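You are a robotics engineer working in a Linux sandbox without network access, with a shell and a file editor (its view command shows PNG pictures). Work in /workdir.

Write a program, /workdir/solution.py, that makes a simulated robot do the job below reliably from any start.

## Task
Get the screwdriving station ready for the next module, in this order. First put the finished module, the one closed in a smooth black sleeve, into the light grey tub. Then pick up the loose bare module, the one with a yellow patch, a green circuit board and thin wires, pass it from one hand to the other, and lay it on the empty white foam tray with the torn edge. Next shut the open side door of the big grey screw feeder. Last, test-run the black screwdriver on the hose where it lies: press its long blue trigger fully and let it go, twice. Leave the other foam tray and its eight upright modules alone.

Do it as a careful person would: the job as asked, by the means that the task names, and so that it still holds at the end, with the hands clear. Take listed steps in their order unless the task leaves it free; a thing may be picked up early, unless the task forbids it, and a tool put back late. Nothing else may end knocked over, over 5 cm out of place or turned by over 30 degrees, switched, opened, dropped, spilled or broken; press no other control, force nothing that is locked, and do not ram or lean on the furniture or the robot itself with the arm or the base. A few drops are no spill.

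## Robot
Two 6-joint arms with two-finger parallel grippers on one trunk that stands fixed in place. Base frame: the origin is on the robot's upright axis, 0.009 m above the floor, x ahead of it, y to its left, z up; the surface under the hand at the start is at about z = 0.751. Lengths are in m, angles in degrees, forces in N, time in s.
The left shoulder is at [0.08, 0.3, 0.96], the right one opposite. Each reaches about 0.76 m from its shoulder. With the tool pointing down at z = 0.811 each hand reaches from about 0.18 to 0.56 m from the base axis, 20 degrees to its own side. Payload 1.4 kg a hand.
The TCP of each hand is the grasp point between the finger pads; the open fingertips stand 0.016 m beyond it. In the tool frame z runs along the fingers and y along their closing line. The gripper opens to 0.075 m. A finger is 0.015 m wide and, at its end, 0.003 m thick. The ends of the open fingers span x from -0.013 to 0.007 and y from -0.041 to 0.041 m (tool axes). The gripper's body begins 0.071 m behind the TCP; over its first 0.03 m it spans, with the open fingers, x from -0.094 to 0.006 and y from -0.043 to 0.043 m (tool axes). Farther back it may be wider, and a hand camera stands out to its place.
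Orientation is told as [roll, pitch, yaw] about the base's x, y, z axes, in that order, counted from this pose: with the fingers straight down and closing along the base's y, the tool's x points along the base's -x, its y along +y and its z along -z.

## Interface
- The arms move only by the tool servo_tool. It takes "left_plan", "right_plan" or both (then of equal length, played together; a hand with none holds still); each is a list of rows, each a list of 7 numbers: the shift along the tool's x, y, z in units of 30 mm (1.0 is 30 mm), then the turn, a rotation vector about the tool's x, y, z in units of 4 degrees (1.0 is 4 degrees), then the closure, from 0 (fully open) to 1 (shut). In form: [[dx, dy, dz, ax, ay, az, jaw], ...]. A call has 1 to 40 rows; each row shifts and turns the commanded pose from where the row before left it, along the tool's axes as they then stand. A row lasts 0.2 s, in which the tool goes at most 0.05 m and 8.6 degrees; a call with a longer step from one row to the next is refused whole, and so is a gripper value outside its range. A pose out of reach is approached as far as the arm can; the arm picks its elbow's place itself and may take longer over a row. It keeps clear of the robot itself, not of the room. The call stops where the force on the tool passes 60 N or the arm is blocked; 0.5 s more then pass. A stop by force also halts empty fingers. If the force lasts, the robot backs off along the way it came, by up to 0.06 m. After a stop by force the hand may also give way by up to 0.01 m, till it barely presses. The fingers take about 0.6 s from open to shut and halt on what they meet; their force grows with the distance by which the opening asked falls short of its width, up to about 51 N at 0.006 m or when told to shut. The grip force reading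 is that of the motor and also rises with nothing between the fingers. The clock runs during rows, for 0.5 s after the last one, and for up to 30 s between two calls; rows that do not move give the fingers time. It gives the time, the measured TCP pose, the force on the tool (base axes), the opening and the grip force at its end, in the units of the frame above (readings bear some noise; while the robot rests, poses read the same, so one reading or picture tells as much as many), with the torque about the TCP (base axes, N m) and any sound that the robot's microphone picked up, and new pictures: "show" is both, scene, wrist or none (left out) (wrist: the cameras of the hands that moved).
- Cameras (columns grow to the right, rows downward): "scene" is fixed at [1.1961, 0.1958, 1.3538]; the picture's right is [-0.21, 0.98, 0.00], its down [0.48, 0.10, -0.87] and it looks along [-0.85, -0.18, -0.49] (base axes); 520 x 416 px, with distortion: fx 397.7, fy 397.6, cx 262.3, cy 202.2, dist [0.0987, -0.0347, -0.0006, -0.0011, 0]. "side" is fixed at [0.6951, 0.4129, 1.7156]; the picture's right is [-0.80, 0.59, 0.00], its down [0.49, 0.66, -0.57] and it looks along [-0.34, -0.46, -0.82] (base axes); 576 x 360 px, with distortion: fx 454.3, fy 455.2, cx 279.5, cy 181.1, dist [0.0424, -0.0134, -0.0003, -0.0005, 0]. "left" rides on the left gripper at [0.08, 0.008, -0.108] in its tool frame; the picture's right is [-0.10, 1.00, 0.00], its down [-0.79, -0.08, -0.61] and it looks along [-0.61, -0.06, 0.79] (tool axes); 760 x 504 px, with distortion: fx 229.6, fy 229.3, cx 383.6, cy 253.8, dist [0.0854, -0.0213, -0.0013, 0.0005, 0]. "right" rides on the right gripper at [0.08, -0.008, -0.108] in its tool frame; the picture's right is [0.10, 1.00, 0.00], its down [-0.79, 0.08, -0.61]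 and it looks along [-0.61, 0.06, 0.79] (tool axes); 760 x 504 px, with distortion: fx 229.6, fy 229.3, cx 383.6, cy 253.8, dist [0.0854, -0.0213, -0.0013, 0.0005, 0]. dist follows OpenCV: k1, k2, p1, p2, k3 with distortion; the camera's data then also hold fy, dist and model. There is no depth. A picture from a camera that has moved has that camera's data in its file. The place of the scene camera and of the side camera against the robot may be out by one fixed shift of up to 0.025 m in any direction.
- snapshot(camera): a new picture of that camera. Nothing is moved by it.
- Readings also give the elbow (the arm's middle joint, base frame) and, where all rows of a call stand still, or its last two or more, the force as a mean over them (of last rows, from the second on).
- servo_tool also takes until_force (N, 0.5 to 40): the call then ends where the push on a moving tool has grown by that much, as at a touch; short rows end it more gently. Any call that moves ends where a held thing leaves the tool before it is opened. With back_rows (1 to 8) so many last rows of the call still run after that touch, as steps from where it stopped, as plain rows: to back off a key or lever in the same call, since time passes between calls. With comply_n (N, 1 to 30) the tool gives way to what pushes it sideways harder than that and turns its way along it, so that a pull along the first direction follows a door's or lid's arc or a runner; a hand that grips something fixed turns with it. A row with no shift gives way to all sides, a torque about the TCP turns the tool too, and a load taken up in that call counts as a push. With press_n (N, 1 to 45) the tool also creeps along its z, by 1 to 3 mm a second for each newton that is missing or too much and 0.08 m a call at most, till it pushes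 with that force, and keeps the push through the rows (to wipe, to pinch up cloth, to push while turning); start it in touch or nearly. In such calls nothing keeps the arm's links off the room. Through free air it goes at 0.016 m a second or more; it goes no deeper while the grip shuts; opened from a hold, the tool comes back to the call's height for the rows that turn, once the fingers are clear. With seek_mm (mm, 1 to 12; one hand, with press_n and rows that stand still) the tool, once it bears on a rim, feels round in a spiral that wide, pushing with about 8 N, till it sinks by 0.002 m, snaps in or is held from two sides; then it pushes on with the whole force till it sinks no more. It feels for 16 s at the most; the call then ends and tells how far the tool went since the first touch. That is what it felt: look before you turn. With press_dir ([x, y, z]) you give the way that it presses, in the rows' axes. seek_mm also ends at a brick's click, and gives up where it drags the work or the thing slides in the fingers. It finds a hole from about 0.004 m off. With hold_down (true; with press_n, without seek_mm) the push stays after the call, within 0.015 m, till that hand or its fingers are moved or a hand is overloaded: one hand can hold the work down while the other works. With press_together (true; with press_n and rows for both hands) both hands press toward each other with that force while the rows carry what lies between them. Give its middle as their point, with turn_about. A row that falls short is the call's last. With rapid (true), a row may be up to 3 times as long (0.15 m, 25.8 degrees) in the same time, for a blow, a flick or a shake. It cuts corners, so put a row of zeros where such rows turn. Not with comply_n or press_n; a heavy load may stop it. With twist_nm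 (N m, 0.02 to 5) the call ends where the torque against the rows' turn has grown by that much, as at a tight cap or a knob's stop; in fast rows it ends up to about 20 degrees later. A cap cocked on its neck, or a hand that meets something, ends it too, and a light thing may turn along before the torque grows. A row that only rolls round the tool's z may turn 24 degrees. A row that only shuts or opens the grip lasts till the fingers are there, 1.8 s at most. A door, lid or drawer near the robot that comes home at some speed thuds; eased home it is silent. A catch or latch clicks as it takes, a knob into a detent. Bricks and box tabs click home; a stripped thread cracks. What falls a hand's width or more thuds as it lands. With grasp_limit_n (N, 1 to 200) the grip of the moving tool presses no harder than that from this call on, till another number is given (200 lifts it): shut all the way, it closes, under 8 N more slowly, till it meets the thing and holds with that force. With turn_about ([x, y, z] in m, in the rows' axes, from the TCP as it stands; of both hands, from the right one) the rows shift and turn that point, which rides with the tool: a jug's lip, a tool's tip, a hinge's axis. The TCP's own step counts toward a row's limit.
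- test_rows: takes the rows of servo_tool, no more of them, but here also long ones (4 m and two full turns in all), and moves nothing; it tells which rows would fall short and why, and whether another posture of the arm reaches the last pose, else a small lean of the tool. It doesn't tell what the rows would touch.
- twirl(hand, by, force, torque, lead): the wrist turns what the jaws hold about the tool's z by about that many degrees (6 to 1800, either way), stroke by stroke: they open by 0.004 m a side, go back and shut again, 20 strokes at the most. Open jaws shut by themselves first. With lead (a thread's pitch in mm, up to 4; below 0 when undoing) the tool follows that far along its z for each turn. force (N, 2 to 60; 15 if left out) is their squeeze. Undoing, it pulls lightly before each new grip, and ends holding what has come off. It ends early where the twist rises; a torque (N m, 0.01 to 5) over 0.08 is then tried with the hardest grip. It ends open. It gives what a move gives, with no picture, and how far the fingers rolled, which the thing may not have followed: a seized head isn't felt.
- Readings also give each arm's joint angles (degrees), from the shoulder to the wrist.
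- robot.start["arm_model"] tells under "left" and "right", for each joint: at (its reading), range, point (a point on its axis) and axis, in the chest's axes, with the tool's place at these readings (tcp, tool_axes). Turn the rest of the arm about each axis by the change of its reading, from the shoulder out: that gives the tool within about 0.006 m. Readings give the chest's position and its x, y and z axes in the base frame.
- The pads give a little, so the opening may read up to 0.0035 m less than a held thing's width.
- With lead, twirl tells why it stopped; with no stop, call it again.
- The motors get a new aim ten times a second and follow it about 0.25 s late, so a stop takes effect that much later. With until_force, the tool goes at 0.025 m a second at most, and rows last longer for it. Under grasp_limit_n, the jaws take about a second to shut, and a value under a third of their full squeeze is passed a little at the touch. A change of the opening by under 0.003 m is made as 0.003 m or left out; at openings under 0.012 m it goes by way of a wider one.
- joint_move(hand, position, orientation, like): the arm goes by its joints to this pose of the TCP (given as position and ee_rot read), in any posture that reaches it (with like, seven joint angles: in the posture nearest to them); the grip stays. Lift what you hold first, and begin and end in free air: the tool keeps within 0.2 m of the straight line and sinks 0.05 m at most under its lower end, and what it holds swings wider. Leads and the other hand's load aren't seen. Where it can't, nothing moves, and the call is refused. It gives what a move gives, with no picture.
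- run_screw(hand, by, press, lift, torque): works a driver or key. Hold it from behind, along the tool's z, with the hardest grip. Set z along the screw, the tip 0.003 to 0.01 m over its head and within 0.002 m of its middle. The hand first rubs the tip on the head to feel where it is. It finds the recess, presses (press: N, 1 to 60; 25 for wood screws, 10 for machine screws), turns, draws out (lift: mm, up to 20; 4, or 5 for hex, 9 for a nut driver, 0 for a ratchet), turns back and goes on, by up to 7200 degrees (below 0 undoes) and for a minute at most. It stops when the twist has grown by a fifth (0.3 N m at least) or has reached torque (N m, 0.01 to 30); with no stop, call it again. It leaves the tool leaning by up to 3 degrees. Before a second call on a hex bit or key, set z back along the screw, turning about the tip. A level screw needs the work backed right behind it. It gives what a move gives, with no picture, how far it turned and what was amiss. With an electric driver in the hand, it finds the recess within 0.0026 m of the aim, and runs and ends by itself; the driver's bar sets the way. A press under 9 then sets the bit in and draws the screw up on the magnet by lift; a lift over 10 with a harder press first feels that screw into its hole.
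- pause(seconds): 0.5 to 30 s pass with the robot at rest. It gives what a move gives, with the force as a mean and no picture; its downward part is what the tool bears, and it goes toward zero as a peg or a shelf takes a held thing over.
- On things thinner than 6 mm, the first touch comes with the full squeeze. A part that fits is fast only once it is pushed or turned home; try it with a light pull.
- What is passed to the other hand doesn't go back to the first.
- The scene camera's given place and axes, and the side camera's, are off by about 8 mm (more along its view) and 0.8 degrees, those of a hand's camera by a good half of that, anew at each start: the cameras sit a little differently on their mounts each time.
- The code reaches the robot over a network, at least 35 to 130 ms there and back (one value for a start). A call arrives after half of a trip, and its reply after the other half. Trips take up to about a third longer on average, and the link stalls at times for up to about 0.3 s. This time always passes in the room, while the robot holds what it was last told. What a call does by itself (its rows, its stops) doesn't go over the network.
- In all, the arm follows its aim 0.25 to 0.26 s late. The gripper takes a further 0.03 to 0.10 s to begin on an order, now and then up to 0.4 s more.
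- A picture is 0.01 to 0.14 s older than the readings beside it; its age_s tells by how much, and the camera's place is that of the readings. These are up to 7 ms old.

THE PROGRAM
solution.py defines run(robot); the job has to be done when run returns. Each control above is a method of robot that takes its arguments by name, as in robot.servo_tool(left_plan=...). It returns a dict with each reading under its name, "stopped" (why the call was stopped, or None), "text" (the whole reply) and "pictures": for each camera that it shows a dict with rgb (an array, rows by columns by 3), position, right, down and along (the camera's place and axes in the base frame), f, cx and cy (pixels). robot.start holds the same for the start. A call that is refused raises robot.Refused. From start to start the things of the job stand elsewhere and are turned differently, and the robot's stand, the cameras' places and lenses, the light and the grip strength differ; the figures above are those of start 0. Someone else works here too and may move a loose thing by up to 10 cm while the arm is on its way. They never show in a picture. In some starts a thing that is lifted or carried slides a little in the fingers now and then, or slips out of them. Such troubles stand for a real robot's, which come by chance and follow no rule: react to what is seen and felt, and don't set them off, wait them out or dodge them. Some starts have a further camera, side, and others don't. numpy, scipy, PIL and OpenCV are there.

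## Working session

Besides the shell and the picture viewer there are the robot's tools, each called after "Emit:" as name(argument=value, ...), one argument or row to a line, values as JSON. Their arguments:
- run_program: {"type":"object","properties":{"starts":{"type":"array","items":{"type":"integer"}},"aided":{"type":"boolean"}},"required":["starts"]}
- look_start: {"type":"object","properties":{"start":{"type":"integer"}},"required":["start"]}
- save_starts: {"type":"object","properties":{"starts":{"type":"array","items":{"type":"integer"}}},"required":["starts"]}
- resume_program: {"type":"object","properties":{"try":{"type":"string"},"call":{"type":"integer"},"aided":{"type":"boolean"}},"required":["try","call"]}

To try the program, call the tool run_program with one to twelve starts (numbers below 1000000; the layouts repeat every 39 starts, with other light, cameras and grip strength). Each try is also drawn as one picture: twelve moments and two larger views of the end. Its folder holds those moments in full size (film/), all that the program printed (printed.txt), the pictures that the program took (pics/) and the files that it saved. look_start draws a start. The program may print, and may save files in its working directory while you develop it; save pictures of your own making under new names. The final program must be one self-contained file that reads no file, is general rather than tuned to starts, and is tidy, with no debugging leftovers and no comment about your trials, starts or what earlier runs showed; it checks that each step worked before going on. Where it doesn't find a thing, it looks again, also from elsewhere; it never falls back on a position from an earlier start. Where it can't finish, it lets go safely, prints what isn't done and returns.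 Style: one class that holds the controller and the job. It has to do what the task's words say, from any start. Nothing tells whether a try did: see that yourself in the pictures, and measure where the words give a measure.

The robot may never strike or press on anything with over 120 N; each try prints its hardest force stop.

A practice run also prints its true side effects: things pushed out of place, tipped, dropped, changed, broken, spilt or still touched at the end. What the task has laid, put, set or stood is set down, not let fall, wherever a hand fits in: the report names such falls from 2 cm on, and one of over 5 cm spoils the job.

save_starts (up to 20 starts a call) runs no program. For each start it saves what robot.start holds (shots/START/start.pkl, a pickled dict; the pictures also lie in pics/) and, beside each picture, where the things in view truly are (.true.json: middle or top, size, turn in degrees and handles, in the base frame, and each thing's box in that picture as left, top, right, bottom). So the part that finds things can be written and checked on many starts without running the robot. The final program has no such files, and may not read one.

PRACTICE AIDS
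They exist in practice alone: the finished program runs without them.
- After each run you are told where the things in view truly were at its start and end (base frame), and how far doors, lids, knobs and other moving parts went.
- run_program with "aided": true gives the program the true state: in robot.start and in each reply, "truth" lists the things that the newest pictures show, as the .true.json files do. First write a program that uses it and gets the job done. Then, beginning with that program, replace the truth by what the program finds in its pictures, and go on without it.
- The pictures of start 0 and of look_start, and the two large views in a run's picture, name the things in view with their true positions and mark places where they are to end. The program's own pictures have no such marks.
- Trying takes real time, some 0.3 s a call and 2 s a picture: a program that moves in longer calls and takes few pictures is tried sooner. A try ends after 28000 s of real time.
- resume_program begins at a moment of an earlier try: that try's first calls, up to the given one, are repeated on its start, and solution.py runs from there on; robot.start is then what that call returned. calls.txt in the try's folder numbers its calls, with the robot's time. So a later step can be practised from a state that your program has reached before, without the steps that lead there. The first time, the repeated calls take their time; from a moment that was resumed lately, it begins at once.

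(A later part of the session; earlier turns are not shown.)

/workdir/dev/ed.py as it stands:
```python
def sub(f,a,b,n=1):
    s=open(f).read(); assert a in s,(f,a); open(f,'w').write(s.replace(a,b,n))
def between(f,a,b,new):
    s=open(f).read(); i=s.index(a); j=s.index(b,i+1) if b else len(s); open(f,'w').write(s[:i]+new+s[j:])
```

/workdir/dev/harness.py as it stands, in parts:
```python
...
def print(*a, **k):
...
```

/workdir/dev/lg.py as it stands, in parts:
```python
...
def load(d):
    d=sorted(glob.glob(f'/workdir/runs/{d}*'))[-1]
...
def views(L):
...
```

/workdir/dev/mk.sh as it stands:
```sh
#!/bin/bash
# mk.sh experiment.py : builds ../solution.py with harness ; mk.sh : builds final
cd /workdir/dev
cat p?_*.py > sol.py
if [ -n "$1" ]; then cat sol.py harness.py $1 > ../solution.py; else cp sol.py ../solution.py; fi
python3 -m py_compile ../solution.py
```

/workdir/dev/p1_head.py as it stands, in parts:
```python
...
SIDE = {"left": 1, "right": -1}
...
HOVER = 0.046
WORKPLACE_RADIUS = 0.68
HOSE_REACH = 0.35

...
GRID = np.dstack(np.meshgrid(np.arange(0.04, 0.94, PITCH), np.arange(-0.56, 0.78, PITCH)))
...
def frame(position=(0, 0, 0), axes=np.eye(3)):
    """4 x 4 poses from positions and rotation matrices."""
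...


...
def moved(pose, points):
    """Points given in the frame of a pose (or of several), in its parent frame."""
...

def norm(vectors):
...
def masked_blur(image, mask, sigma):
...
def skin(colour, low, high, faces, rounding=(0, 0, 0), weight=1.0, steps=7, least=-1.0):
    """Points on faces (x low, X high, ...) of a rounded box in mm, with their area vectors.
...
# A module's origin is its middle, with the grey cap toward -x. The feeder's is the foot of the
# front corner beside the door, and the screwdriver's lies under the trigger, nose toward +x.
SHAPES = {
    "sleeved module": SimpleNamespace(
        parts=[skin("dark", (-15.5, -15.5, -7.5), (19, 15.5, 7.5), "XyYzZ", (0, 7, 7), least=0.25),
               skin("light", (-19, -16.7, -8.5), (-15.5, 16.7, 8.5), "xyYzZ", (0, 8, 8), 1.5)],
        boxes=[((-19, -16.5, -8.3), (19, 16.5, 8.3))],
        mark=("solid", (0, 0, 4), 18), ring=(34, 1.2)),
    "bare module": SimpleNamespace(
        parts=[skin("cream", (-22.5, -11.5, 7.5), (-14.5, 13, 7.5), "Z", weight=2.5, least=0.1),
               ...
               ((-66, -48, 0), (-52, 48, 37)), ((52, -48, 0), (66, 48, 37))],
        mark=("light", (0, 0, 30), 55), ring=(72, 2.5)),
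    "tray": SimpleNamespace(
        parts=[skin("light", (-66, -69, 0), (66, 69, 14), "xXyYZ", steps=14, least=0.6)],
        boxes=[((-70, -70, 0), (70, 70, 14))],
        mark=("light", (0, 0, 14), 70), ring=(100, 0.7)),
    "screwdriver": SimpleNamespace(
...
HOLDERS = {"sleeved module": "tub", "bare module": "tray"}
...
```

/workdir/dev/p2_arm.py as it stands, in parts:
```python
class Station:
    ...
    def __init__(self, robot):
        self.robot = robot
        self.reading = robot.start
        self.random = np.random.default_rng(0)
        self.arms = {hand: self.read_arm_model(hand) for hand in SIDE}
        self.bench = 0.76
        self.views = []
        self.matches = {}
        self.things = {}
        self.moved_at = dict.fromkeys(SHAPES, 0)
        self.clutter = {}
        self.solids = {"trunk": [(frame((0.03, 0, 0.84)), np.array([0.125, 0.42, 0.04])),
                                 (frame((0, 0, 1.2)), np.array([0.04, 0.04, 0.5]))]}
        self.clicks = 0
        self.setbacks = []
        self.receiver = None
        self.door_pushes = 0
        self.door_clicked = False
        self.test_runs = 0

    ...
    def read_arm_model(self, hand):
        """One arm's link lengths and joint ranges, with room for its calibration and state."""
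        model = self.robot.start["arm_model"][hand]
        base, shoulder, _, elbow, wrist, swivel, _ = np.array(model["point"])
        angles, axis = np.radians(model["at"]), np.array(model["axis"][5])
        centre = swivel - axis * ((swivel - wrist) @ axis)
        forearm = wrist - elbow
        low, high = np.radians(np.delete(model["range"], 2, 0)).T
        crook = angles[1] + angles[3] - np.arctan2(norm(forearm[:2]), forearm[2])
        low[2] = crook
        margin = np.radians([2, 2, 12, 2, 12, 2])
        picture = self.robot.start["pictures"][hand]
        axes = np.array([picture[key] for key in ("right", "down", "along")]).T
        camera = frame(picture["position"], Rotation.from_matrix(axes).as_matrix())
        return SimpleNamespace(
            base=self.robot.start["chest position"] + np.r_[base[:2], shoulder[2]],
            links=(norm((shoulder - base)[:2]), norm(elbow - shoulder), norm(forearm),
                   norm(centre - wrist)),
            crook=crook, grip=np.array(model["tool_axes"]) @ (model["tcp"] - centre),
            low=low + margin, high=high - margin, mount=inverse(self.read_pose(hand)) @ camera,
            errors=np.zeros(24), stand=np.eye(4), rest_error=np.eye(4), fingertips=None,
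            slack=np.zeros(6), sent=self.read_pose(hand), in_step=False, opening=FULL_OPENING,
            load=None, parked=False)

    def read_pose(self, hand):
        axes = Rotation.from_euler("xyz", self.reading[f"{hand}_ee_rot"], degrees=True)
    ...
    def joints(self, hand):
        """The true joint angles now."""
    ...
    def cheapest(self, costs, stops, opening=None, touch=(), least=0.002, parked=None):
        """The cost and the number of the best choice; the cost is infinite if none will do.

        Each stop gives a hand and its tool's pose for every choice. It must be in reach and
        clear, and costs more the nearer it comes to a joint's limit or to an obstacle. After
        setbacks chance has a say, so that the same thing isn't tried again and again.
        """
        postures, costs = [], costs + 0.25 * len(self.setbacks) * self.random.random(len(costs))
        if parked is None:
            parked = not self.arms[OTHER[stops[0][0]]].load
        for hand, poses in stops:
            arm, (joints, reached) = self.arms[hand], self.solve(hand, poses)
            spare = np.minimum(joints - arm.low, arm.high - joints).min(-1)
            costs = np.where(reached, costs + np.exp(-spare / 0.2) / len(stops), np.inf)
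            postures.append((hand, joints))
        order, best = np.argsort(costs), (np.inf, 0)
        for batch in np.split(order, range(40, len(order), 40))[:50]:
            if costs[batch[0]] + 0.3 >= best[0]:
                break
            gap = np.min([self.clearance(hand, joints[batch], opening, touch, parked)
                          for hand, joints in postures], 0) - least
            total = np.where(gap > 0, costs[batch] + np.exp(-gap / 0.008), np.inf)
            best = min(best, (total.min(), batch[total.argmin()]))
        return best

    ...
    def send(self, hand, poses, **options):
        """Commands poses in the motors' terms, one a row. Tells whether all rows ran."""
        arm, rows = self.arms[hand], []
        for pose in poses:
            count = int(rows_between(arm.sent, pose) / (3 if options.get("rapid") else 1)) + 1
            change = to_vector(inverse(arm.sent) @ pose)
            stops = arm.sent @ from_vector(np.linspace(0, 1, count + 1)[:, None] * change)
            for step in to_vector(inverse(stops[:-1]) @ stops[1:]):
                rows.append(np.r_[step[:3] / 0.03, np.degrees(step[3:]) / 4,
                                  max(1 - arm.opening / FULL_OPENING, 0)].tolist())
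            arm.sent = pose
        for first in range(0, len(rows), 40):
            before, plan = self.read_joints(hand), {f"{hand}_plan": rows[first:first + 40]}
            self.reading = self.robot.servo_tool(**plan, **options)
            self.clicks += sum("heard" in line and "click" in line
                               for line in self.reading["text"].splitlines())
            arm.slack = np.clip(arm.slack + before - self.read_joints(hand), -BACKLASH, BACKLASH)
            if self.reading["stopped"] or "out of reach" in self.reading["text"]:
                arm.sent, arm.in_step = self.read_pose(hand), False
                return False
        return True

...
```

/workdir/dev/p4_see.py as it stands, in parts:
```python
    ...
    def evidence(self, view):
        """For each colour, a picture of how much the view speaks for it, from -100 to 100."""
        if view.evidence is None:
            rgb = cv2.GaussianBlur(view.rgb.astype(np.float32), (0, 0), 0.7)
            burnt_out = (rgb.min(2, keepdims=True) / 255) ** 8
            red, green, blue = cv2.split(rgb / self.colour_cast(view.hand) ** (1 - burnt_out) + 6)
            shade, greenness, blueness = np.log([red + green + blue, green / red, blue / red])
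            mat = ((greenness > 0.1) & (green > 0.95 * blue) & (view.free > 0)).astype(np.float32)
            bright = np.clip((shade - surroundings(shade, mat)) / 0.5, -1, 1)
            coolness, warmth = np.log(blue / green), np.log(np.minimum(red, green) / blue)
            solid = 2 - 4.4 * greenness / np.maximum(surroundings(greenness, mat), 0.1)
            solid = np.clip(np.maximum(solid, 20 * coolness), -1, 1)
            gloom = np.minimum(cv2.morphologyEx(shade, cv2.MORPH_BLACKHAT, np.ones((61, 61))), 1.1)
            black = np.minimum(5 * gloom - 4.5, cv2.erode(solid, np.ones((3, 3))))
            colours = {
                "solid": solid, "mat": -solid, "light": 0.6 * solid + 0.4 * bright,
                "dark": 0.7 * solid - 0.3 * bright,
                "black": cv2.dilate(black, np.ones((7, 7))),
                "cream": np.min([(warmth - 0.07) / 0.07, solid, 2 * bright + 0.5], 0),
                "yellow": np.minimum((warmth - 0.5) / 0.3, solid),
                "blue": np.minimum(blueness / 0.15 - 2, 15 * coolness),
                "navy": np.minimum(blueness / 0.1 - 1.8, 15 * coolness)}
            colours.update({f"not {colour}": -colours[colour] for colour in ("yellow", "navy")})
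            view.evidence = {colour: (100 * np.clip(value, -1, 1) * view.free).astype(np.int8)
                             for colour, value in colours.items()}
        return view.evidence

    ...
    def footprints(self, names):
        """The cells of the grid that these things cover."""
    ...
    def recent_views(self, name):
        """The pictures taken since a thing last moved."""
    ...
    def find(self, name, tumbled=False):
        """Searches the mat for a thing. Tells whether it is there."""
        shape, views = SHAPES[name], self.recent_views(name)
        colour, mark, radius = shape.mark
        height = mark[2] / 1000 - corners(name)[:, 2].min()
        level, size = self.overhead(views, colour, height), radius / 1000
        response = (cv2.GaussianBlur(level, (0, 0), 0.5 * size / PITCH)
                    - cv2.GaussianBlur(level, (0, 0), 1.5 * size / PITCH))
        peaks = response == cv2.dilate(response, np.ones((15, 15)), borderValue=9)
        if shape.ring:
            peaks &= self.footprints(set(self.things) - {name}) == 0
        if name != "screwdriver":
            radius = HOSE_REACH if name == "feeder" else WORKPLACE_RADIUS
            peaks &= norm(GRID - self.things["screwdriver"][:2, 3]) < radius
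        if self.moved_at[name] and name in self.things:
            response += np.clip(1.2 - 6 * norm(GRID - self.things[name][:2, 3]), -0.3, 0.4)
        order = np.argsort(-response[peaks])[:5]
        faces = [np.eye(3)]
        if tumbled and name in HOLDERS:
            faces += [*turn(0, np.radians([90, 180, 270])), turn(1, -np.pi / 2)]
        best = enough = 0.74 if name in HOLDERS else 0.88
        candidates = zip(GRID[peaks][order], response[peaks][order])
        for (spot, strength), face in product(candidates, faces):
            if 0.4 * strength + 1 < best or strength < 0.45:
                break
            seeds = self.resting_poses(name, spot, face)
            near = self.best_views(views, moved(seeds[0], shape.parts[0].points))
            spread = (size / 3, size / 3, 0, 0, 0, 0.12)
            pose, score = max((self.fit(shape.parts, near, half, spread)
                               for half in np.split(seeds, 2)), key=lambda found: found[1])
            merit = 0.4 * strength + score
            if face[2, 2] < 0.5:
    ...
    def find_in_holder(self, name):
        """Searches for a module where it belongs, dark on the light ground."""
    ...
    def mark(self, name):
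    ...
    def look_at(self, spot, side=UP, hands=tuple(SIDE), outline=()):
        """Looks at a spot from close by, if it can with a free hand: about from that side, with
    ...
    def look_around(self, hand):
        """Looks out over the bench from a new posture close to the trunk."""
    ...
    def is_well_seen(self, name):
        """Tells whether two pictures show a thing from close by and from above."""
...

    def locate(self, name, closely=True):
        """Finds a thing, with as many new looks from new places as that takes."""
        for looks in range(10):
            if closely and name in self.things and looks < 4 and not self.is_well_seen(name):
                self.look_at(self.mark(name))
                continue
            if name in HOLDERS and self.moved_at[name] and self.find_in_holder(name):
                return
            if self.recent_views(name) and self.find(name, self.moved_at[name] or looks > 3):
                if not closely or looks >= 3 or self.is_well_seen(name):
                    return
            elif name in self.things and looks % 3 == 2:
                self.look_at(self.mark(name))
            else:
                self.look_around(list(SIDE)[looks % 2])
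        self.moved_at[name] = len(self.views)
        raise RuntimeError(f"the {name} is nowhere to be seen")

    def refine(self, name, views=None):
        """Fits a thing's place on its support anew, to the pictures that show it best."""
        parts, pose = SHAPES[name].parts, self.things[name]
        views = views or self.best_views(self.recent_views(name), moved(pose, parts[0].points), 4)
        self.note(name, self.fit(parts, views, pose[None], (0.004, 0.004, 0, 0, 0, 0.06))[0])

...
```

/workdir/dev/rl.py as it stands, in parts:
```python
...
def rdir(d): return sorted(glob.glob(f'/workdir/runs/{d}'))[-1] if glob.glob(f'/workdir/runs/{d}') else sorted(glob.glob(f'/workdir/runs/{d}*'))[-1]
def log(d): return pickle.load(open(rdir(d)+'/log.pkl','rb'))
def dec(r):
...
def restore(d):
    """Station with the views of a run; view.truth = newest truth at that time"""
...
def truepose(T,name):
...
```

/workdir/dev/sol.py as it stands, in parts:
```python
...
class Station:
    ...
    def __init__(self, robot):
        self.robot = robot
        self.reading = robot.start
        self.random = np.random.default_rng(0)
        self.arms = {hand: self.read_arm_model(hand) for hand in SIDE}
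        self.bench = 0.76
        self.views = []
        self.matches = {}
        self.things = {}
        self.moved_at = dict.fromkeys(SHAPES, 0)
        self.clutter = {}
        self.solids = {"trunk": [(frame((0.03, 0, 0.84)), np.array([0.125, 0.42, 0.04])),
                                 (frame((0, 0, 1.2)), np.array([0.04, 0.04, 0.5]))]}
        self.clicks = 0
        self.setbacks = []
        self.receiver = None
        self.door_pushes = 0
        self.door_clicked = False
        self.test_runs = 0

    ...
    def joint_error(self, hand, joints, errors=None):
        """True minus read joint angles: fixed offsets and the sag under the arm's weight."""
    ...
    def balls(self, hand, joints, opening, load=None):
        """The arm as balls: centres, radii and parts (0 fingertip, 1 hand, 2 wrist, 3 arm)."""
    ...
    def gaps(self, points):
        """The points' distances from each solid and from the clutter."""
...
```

```bash
cd /workdir/dev; cat > e.py <<'EOF'
from ed import *
sub('p1_head.py','''"xXyYZ", steps=14, least=0.6)],''','''"xXyYZ", steps=14, least=0.6),
               skin("slotted", (-50, -50, 14), (50, 50, 14), "Z", steps=9, least=0)],''')
sub('p1_head.py','''mark=("light", (0, 0, 14), 70), ring=(100, 0.7)),''','''mark=("light", (0, 0, 14), 70), ring=None),''')
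sub('p4_see.py','''            colours = {
''','''            inner = cv2.erode(np.float32(solid > 0), np.ones((3, 3)))
            pattern = masked_blur(abs(shade - masked_blur(shade, inner, 5)), inner, 5) * inner
            colours = {
''')
sub('p4_see.py','''                "dark": 0.7 * solid - 0.3 * bright,
''','''                "dark": 0.7 * solid - 0.3 * bright, "slotted": (pattern - 0.055) / 0.03,
''')
sub('p4_see.py','''        if shape.ring:
            peaks &= self.footprints(set(self.things) - {name}) == 0
        if name != "screwdriver":
            radius = HOSE_REACH if name == "feeder" else WORKPLACE_RADIUS
            peaks &= norm(GRID - self.things["screwdriver"][:2, 3]) < radius
''','''        if name == "feeder":
            peaks &= norm(GRID - self.things["screwdriver"][:2, 3]) < HOSE_REACH
        elif name != "screwdriver":
            peaks &= norm(GRID - self.things["screwdriver"][:2, 3]) < WORKPLACE_RADIUS
            peaks &= self.footprints(set(self.things) - {name}) == 0
''')
EOF
python3 e.py; ./mk.sh x3.py
cat > mer.py <<'EOF'
from rl import *
N=int(sys.argv[1])
for d in sys.argv[2:]:
    st=restore(d);st.views=st.views[:N];T={**st.truth,**st.views[-1].truth};st.things={k:st.things[k] for k in ('screwdriver','feeder')};o=[]
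    for name in ('tray','tub'):
        C=[];st.trace=lambda *a:C.append(a);ok=st.find(name)
        c=moved(truepose(T,name),np.array([SHAPES[name].mark[1]])/1000)[0,:2]
        t=max([a[-1] for a in C if norm(a[2]-c)<.05],default=-1)
        keep=st.things.get(name);P=truepose(T,name);fp=st.footprints;st.footprints=lambda n:fp(n)|(norm(GRID-P[:2,3])<.07)
        C=[];st.find(name);st.footprints=fp;st.things[name]=P if keep is None else keep
        f=max([a[-1] for a in C],default=-1);w=[a[2] for a in C if a[-1]==f]
        o.append('%.2f/%.2f'%(t,f)+('(%s)'%min(T,key=lambda k:norm(T[k]['centre'][:2]-w[0]))[:4] if f>.6 else ''))
    print(d[9:],*o,end=' | ',flush=True)
EOF
python3 mer.py 14 $(cat all.txt) > /tmp/a.txt & python3 mer.py 19 $(cat all.txt) > /tmp/b.txt; wait; cat /tmp/a.txt; echo; cat /tmp/b.txt
```

```text
Still running in the background as job /tmp/bash_jobs.1000/56fb8fa59734 (pid 7000).bash:  7012 Killed                     python3 mer.py 19 $(cat all.txt) > /tmp/b.txt
```

```bash
cat /tmp/a.txt; echo; cat /tmp/b.txt
```

```text
1 1.36/0.16 1.18/-0.18 | 2 1.26/0.05 1.14/-0.16 | 3 1.36/0.20 1.23/-0.27 | 4 1.29/0.24 1.30/-1.00 | 5 1.32/0.24 1.33/-1.00 | 7 1.34/0.15 1.34/-0.18 | 9 1.32/0.25 1.30/-0.16 | 10 1.29/0.18 1.17/-0.19 | 11 1.28/0.18 1.21/0.88(scre) | 12 1.34/0.30 1.27/-0.50 | 13 1.30/0.14 0.99/-0.25 | 14 1.27/0.08 1.10/-0.18 | 15 1.34/0.22 1.08/-1.00 | 16 1.28/0.26 1.35/-1.00 | 17 1.36/0.14 0.90/-1.00 | 18 1.36/0.20 1.31/-1.00 | 19 1.28/0.22 1.28/-1.00 | 21 1.35/0.23 1.30/-1.00 | 22 1.15/0.33 1.32/-1.00 | 23 1.35/0.19 1.20/-1.00 | 24 1.32/0.24 1.25/-0.21 | 25 1.27/0.92(pass) 1.19/-0.18 | 26 1.36/0.32 1.24/-0.21 | 27 1.33/0.12 1.21/-0.20 | 28 1.34/0.14 1.10/-1.00 | 29 1.33/0.19 1.29/-0.09 | 30 1.31/1.16(pass) 1.21/-0.17 | 31 1.32/0.17 1.05/-1.20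 | 32 1.31/0.33 1.23/-1.00 | 35 1.28/0.19 1.23/-0.12 | 41 1.32/0.03 1.16/-0.15 | 50 1.31/0.21 1.19/-1.49 | 68 1.32/0.24 1.26/-0.16 | 
1 1.34/0.15 1.00/-0.26 | 2 1.27/0.05 1.15/-0.30 | 3 1.33/0.13 1.12/-1.00 | 4 1.29/0.17 1.19/-1.00 | 5 1.33/0.14 1.37/-1.00 | 7 1.33/0.15 1.10/-0.24 | 9 1.27/0.18 1.25/-0.20 | 10 1.26/0.16 1.18/-0.31 | 11 1.29/0.10 1.22/0.85(scre) | 12 1.31/0.23 1.23/-1.00 | 13 1.31/0.12 0.93/-0.32 | 14 1.26/0.11 0.97/-0.28 | 15 1.27/0.18 1.09/-1.00 | 16 1.28/0.17 1.18/-1.00 | 17 1.36/0.08 0.86/-1.00 | 18 1.35/0.20 1.32/-1.00 | 19 1.24/0.15 1.23/-1.00 | 21 1.35/0.17 1.28/-1.00 | 22 1.08/0.24 1.25/-1.00 | 
```

```bash
cd /workdir/dev; python3 - <<'EOF'
from rl import *
import re
def show(d,idx):
  L=log(d)
  for i in idx:
    n,r,kw,s=L[i];h=kw.get('hand') or ('left' if 'left_plan' in kw else 'right')
    if n=='snapshot':continue
    print(i,n,s[-4:-1],len(kw.get(h+'_plan',[])),r.get(h+'_joint angles'),r.get(h+'_position'),r.get(h+'_ee_rot'),str(r.get('out of reach',r.get('refused','')))[:260],r.get('stopped'))
show('025_start32',range(71,79));show('025_start25',[237,272,328]);show('025_start30',[123])
EOF
```

```text
72 servo_tool ['go_alone', 'go', 'follow'] 22 [40.5, -0.8, 0.0, 159.1, -24.2, 89.9, 3.7] [0.2899, 0.1001, 0.8195] [-3.9, -45.7, -35.1]  None
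74 servo_tool ['reach_down', 'slide', 'follow'] 4 [40.4, -0.7, 0.0, 159.4, -24.8, 90.1, 3.7] [0.2901, 0.1009, 0.8192] [-3.7, -46.0, -35.2]  None
75 servo_tool ['reach_down', 'slide', 'follow'] 8 [40.5, -0.7, 0.0, 159.4, -24.8, 90.1, 3.7] [0.2898, 0.1006, 0.8192] [-3.7, -46.0, -35.2]  None
76 servo_tool ['back_off', 'slide', 'follow'] 6 [40.3, -11.3, 0.0, 155.4, -10.1, 89.9, 3.7] [0.2895, 0.1017, 0.8573] [-3.9, -45.9, -34.9]  None
77 servo_tool ['go_alone', 'go', 'follow'] 4 [40.6, -9.6, 0.0, 156.4, -12.3, 90.2, 4.2] [0.2869, 0.1022, 0.8482] [-4.0, -45.4, -34.6]  None
78 servo_tool ['back_off', 'slide', 'follow'] 7 [41.2, -25.0, 0.0, 152.7, 7.1, 90.6, 4.3] [0.2688, 0.1154, 0.8969] [-3.7, -45.1, -35.0]  None
237 servo_tool ['nudge_toward', 'slide', 'follow'] 13 [72.6, 61.1, 0.0, 61.0, 26.0, 99.5, 13.1] [0.2503, -0.249, 0.7822] [1.1, -33.1, -57.1]  None
272 servo_tool ['nudge_toward', 'slide', 'follow'] 13 [58.8, 50.4, 0.0, 91.7, 33.9, 61.1, 90.8] [0.184, -0.134, 0.7734] [-4.0, 28.9, 30.0]  None
328 servo_tool ['reach_down', 'slide', 'follow'] 4 [63.5, 46.2, 0.0, 79.4, 51.8, 76.7, 88.5] [0.1896, -0.143, 0.8235] [-3.1, 13.3, 24.3]  stopped in row 1 (left hand): the arm was blocked (arm near the robot's body); the commanded pose is now the measured one
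123 servo_tool ['go_alone', 'go', 'follow'] 40 [-6.9, -33.4, 0.0, 66.3, -0.1, 132.7, 7.3] [0.1483, -0.4204, 1.5634] [134.2, -27.6, 179.1]  None
```

```bash
cd /workdir/dev; python3 - <<'EOF'
from rl import *
import re,collections
for d,i in (('025_start32',74),('025_start25',237),('025_start25',272),('025_start30',123)):
    L=log(d);print([l[:330] for l in L[i][1]['text'].splitlines() if 'reach' in l])
print(L[0][1]['arm_model']['left']['range'],L[0][1]['arm_model']['right']['range'])
print([ (i,r['right_joint angles']) for i,(n,r,kw,s) in enumerate(L) if 120<i<127 and 'right_joint angles' in r])
for D in sorted(glob.glob('/workdir/runs/0[12]*')):
    if not os.path.exists(D+'/log.pkl'): continue
    L=pickle.load(open(D+'/log.pkl','rb'))
    for i,(n,r,kw,s) in enumerate(L):
        if n=='servo_tool' and 'out of reach' in r.get('text','') and 'press' not in s and 'main' not in s[-3:]:
            h='left' if 'left_plan' in kw else 'right';print(os.path.basename(D),i,h,r[h+'_joint angles'],[re.sub(r'.*?(\(.*?\)).*',r'\1',l)[:90] for l in r['text'].splitlines() if 'reach' in l])
EOF
```

```text
["left hand out of reach, approached as far as the arm can: row 1 (row 1: the arm would meet the robot's body; short by 0.005 m and 1.0 degrees)"]
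["left hand out of reach, approached as far as the arm can: row 12 (row 12: the arm would meet the robot's body; short by 0.005 m and 0.0 degrees)"]
["left hand out of reach, approached as far as the arm can: row 12 (row 12: the arm would meet the robot's body; short by 0.004 m and 0.0 degrees)"]
["right hand out of reach, approached as far as the arm can: row 34 (row 34: the arm can't take that pose from this posture; short by 0.025 m and 3.0 degrees)"]
[[-148.0, 173.0], [-88.0, 118.0], [0.0, 0.0], [2.0, 175.0], [-88.0, 88.0], [2.0, 178.0], [-118.0, 118.0]] [[-148.0, 173.0], [-88.0, 118.0], [0.0, 0.0], [2.0, 175.0], [-88.0, 88.0], [2.0, 178.0], [-118.0, 118.0]]
[(122, [-47.8, 2.7, 0.0, 104.1, 76.4, 91.1, 3.8]), (123, [-6.9, -33.4, 0.0, 66.3, -0.1, 132.7, 7.3]), (124, [-7.7, -33.4, 0.0, 66.2, 0.8, 132.3, 8.5]), (125, [-47.8, 2.9, 0.0, 103.2, 76.9, 91.1, 3.5]), (126, [-47.8, 3.0, 0.0, 103.2, 76.9, 91.1, 3.5])]
019_start35 59 right [24.7, 85.3, 0.0, 15.1, 34.3, 86.0, -90.7] ['(row 8: the arm is stretched; short by 0.005 m and 0.0 degrees)']
019_start35 75 right [24.4, 82.5, 0.0, 20.8, 36.4, 86.6, -90.5] ['(row 11: the arm is stretched; short by 0.006 m and 0.0 degrees)']
025_start25 237 left [72.6, 61.1, 0.0, 61.0, 26.0, 99.5, 13.1] ["(row 12: the arm would meet the robot's body; short by 0.005 m and 0.0 degrees)"]
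025_start25 272 left [58.8, 50.4, 0.0, 91.7, 33.9, 61.1, 90.8] ["(row 12: the arm would meet the robot's body; short by 0.004 m and 0.0 degrees)"]
025_start25 274 left [58.8, 49.8, 0.0, 89.9, 36.6, 61.2, 90.8] ["(row 2: the arm would meet the robot's body; short by 0.005 m and 0.0 degrees)"]
025_start25 347 left [59.8, 52.4, 0.0, 87.7, 35.8, 61.2, 93.1] ["(row 11: the arm would meet the robot's body; short by 0.008 m and 0.0 degrees)"]
025_start25 349 left [59.7, 50.8, 0.0, 85.3, 38.2, 61.3, 93.1] ["(row 3: the arm would meet the robot's body; short by 0.012 m and 0.0 degrees)"]
025_start30 123 right [-6.9, -33.4, 0.0, 66.3, -0.1, 132.7, 7.3] ["(row 34: the arm can't take that pose from this posture; short by 0.025 m and 3.0 degrees)"]
025_start32 74 left [40.4, -0.7, 0.0, 159.4, -24.8, 90.1, 3.7] ["(row 1: the arm would meet the robot's body; short by 0.005 m and 1.0 degrees)"]
025_start32 75 left [40.5, -0.7, 0.0, 159.4, -24.8, 90.1, 3.7] ["(row 1: the arm would meet the robot's body; short by 0.006 m and 1.0 degrees)"]
025_start32 77 left [40.6, -9.6, 0.0, 156.4, -12.3, 90.2, 4.2] ["(row 2: the arm would meet the robot's body; short by 0.012 m and 0.0 degrees)"]
025_start32 80 left [40.9, -1.1, 0.0, 157.4, -22.0, 91.6, 5.3] ["(row 6: the arm would meet the robot's body; short by 0.007 m and 0.0 degrees)"]
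025_start32 82 left [41.4, -8.3, 0.0, 155.3, -11.9, 91.8, 5.5] ["(row 2: the arm would meet the robot's body; short by 0.011 m and 0.0 degrees)"]
025_start32 85 left [40.8, -0.9, 0.0, 157.6, -22.5, 91.2, 5.2] ["(row 6: the arm would meet the robot's body; short by 0.007 m and 0.0 degrees)"]
025_start32 87 left [41.6, -7.9, 0.0, 155.0, -12.0, 92.1, 5.8] ["(row 2: the arm would meet the robot's body; short by 0.009 m and 0.0 degrees)"]
```

```bash
cd /workdir/dev; python3 - <<'EOF'
from rl import *
st=restore('025_start32');R=[]
def gap(h,q):
    st.arms[h].stand=np.eye(4)
    c,r,p=st.balls(h,np.radians(np.delete(q,2))[None],.05);c=c[0];b=st.arms[h].base
    d=np.hypot(norm(c[:,:2]-b[:2]),np.maximum(c[:,2]-b[2],0))-r;d[:7]=1
    return d.min(),d.argmin()
print(st.arms['left'].base,np.degrees(st.arms['left'].high))
for D in sorted(glob.glob('/workdir/runs/0[12]*')):
    if not os.path.exists(D+'/log.pkl'): continue
    L=pickle.load(open(D+'/log.pkl','rb'));S=[]
    for i,(n,r,kw,s) in enumerate(L):
        if n=='servo_tool' and 'text' in r:
            h='left' if 'left_plan' in kw else 'right';q=r[h+'_joint angles'];g,k=gap(h,q);S.append((round(g*1000),int(k),os.path.basename(D),i,q,'out of reach' in r['text']))
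    R+=sorted(S)[:1]+[x for x in S if x[-1] and x[0]<60]
for x in sorted(R)[:22]:print(x)
EOF
```

```text
[0.06   0.2999 0.96  ] [171. 116. 163.  86. 166. 116.]
(99, 53, '025_start25', 370, [52.4, -24.0, 0.0, 132.7, 57.2, 80.5, 21.3], False)
(100, 53, '025_start30', 204, [15.6, -42.7, 0.0, 141.3, 30.1, 88.7, 0.5], False)
(119, 53, '016_start10', 42, [4.3, -45.0, 0.0, 136.8, 29.9, 95.1, 4.2], False)
(121, 53, '025_start32', 78, [41.2, -25.0, 0.0, 152.7, 7.1, 90.6, 4.3], False)
(122, 53, '017_start10', 36, [-15.5, -44.3, 0.0, 143.1, 32.6, 55.9, -29.3], False)
(122, 53, '018_start10', 36, [-15.6, -44.2, 0.0, 142.9, 32.8, 55.9, -29.4], False)
(122, 53, '019_start10', 36, [-15.4, -44.1, 0.0, 142.7, 32.9, 56.2, -29.0], False)
(122, 53, '022_start10', 36, [-15.3, -44.3, 0.0, 143.2, 32.2, 56.1, -29.0], False)
(123, 53, '020_start10', 36, [-15.2, -44.2, 0.0, 142.9, 32.4, 56.1, -29.2], False)
(123, 53, '021_start10', 36, [-15.6, -44.1, 0.0, 143.0, 32.5, 55.8, -29.4], False)
(125, 53, '021_start13', 66, [35.1, -35.4, 0.0, 146.2, 16.9, 105.3, 11.2], False)
(127, 10, '021_start9', 63, [29.6, 11.2, 0.0, 160.0, -29.0, 54.8, -33.3], False)
(128, 53, '021_start41', 36, [30.9, -38.3, 0.0, 135.1, 39.0, 128.5, 33.5], False)
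(135, 53, '014_start2', 45, [19.4, -31.1, 0.0, 141.3, 20.6, 77.8, -6.9], False)
(136, 53, '012_start2', 45, [19.0, -30.9, 0.0, 140.7, 21.2, 77.1, -7.1], False)
(140, 10, '023_start13', 64, [51.8, 18.7, 0.0, 156.9, -42.8, 79.4, -9.0], False)
(146, 53, '013_start10', 36, [25.2, -25.2, 0.0, 127.3, 36.4, 95.2, 9.5], False)
(146, 53, '014_start10', 36, [25.1, -25.2, 0.0, 127.4, 36.3, 95.2, 9.3], False)
(146, 53, '015_start10', 36, [25.1, -24.8, 0.0, 127.1, 36.7, 95.4, 9.4], False)
(147, 53, '024_start10', 36, [38.5, -29.7, 0.0, 131.5, 41.0, 119.8, 38.3], False)
(148, 53, '024_start2', 36, [36.9, -27.3, 0.0, 130.3, 43.1, 122.1, 39.6], False)
(152, 10, '013_start7', 66, [47.8, 18.4, 0.0, 154.1, -35.5, 67.5, -20.5], False)
```

```bash
cd /workdir/dev; cat > t2.py <<'EOF'
from rl import *
st=restore('025_start32');R=[];st.solids={'trunk':st.solids['trunk']}
def gap(h,q,true=False):
    q=np.radians(np.delete(q,2))[None];s=st.arms[h].stand
    if true: q=q+st.joint_error(h,q)
    else: st.arms[h].stand=np.eye(4)
    c,r,p=st.balls(h,q,.05);st.arms[h].stand=s;d=st.gaps(c[0])['trunk']-r;d[:3]=1
    return d.min(),d.argmin(),c[0,d.argmin()].round(3)
for D in sorted(glob.glob('/workdir/runs/0[12]*')):
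    if not os.path.exists(D+'/state.pkl'): continue
    L=pickle.load(open(D+'/log.pkl','rb'));S=[];st.arms=pickle.load(open(D+'/state.pkl','rb'))['arms']
    for i,(n,r,kw,s) in enumerate(L):
        if n=='servo_tool' and 'text' in r:
            h='left' if 'left_plan' in kw else 'right';q=r[h+'_joint angles'];g,k,c=gap(h,q)
            if g<.045 or "robot's body" in r['text']: S.append((round(g*1000),round(gap(h,q,1)[0]*1000),int(k),c.tolist(),os.path.basename(D),i,"robot's body" in r['text']))
    R+=sorted(S)[:1]+[x for x in S if x[-1]]
for x in sorted(R)[:28]:print(*x)
EOF
python3 t2.py
```

```text
8 19 36 [0.179, -0.157, 0.867] 025_start25 258 False
10 9 53 [0.181, 0.188, 0.868] 025_start32 87 True
10 9 53 [0.181, 0.188, 0.868] 025_start32 87 True
10 9 53 [0.181, 0.19, 0.868] 025_start32 82 True
10 9 53 [0.181, 0.195, 0.868] 025_start32 77 True
11 19 27 [0.177, -0.106, 0.795] 025_start25 347 True
12 20 27 [0.179, -0.092, 0.795] 025_start25 272 True
12 20 53 [0.183, -0.134, 0.831] 025_start25 237 True
13 12 53 [0.184, 0.194, 0.837] 025_start32 74 True
13 12 53 [0.184, 0.194, 0.837] 025_start32 75 True
13 20 23 [0.175, -0.106, 0.792] 025_start25 274 True
14 20 19 [0.173, -0.133, 0.792] 025_start25 349 True
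15 14 53 [0.186, 0.188, 0.842] 025_start32 85 True
15 14 53 [0.186, 0.188, 0.843] 025_start32 80 True
15 21 15 [0.175, -0.121, 0.811] 025_start25 328 True
17 22 53 [0.181, -0.043, 0.901] 023_start14 63 False
18 14 53 [0.189, -0.063, 0.841] 025_start24 60 False
18 19 53 [0.189, -0.142, 0.865] 023_start17 67 False
19 19 53 [0.19, -0.102, 0.868] 021_start12 72 False
22 16 53 [0.193, -0.16, 0.811] 023_start13 61 False
22 25 53 [0.193, 0.175, 0.846] 013_start31 75 False
23 24 37 [0.194, 0.129, 0.845] 023_start21 70 False
24 23 30 [0.195, 0.053, 0.862] 013_start7 63 False
28 26 3 [0.167, 0.11, 0.955] 016_start5 62 False
35 35 31 [0.206, -0.07, 0.847] 025_start27 64 False
35 36 31 [0.206, -0.079, 0.848] 025_start30 254 False
39 42 37 [0.185, -0.078, 0.926] 012_start1 88 False
44 38 37 [0.215, 0.227, 0.869] 023_start18 71 False
```

```bash
cd /workdir/dev
cat > e.py <<'EOF'
from ed import *
sub('p2_arm.py','(frame((0.03, 0, 0.84)), np.array([0.125, 0.42, 0.04]))','(frame((0.03, 0, 0.825)), np.array([0.145, 0.42, 0.065]))')
sub('p2_arm.py','load=None, parked=False)\n\n    def read_pose','load=None, parked=False, snags=[])\n\n    def read_pose')
sub('p2_arm.py','''        clear, and costs more the nearer it comes to a joint's limit or to an obstacle. After
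        setbacks chance has a say, so that the same thing isn't tried again and again.''','''        clear, and costs more the nearer it comes to a joint's limit, to an obstacle or to a
        posture in which the arm was stopped. After setbacks chance has a say, so that the same
        thing isn't tried again and again.''')
sub('p2_arm.py','''            postures.append((hand, joints))
''','''            for snag in arm.snags:
                costs = costs + 3 * np.exp(-(norm(joints - snag) / 0.3) ** 2)
            postures.append((hand, joints))
''')
sub('p2_arm.py','''                arm.sent, arm.in_step = self.read_pose(hand), False
''','''                arm.sent, arm.in_step = self.read_pose(hand), False
                arm.snags.append(self.joints(hand))
''')
sub('p4_see.py','best = enough = 0.74 if name in HOLDERS else 0.88','best = enough = 0.74 if shape.ring else 0.88')
sub('p1_head.py','ring=(72, 2.5)','ring=(80, 2.5)')
sub('p4_see.py','''        candidates = zip(GRID[peaks][order], response[peaks][order])
''','''        candidates = [(spot, strength) for spot, strength in
                      zip(GRID[peaks][order], response[peaks][order]) if strength > 0.45]
        self.hunches[name] = [np.r_[spot, self.bench + height] for spot, _ in candidates]
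''')
sub('p4_see.py','if 0.4 * strength + 1 < best or strength < 0.45:','if 0.4 * strength + 1 < best:')
sub('p2_arm.py','''        self.clutter = {}
''','''        self.hunches = {}
        self.clutter = {}
''')
between('p4_see.py','    def locate(self','    def refine(','''    def locate(self, name, closely=True):
        """Finds a thing. Until then it looks again: at where the thing was, at what might be
        the thing, and all around."""
        for looks in range(10):
            if closely and name in self.things and looks < 4 and not self.is_well_seen(name):
                self.look_at(self.mark(name))
                continue
            if name in HOLDERS and self.moved_at[name] and self.find_in_holder(name):
                return
            if self.recent_views(name) and self.find(name, self.moved_at[name] or looks > 3):
                if not closely or looks >= 3 or self.is_well_seen(name):
                    return
            elif "door" in self.solids and self.hunches.get(name) and looks % 3 == 0:
                self.look_at(self.hunches[name][looks // 3 % len(self.hunches[name])])
            elif name in self.things and looks % 3 == 2:
                self.look_at(self.mark(name))
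            else:
                self.look_around(list(SIDE)[looks % 2])
        self.moved_at[name] = len(self.views)
        raise RuntimeError(f"the {name} is nowhere to be seen")

''')
EOF
python3 e.py; ./mk.sh x3.py; python3 mer.py 14 014_start11 023_start13 023_start14 023_start17 025_start25 025_start30 014_start31; python3 - <<'EOF'
from rl import *
st=restore('014_start11');st.views=st.views[:14];T=st.views[-1].truth
st.trace=print;st.things.pop('bare module');st.things.pop('sleeved module');P=st.things.pop('tub');fp=st.footprints;st.footprints=lambda n:fp(n)|(norm(GRID-P[:2,3])<.07)
st.find('tub');print({k:p[:2,3] for k,p in st.things.items()})
EOF
```

```text
11 1.28/0.18 1.22/0.95(scre) | 13 1.30/0.14 1.00/-0.24 | 14 1.27/0.08 1.27/-0.18 | 17 1.36/0.14 0.94/-1.00 | 25 1.27/0.92(pass) 1.19/-0.19 | 30 1.31/1.16(pass) 1.21/-0.18 | 31 1.32/0.17 1.00/-1.23 | cand tub [0.642 0.692] 0.53 0.02 -0.55
cand tub [0.824 0.498] 0.51 0.4 -1.69
cand tub [ 0.866 -0.34 ] 0.45 0.89 0.97
{'screwdriver': array([0.6198, 0.056 ]), 'feeder': array([0.6756, 0.1211]), 'tray': array([0.6656, 0.4966]), 'tub': array([ 0.9171, -0.3833])}
```

```bash
cd /workdir/dev; cat > e.py <<'EOF'
from ed import *
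sub('p4_see.py','''            peaks &= self.footprints(set(self.things) - {name}) == 0
''','''            peaks &= np.any([norm(GRID - arm.base[:2]) < REACH for arm in self.arms.values()], 0)
            peaks &= self.footprints(set(self.things) - {name}) == 0
''')
sub('p1_head.py','WORKPLACE_RADIUS = 0.68\n','REACH = 0.79\nWORKPLACE_RADIUS = 0.68\n')
EOF
python3 e.py; ./mk.sh x3.py; echo ok
```

```text
ok
```

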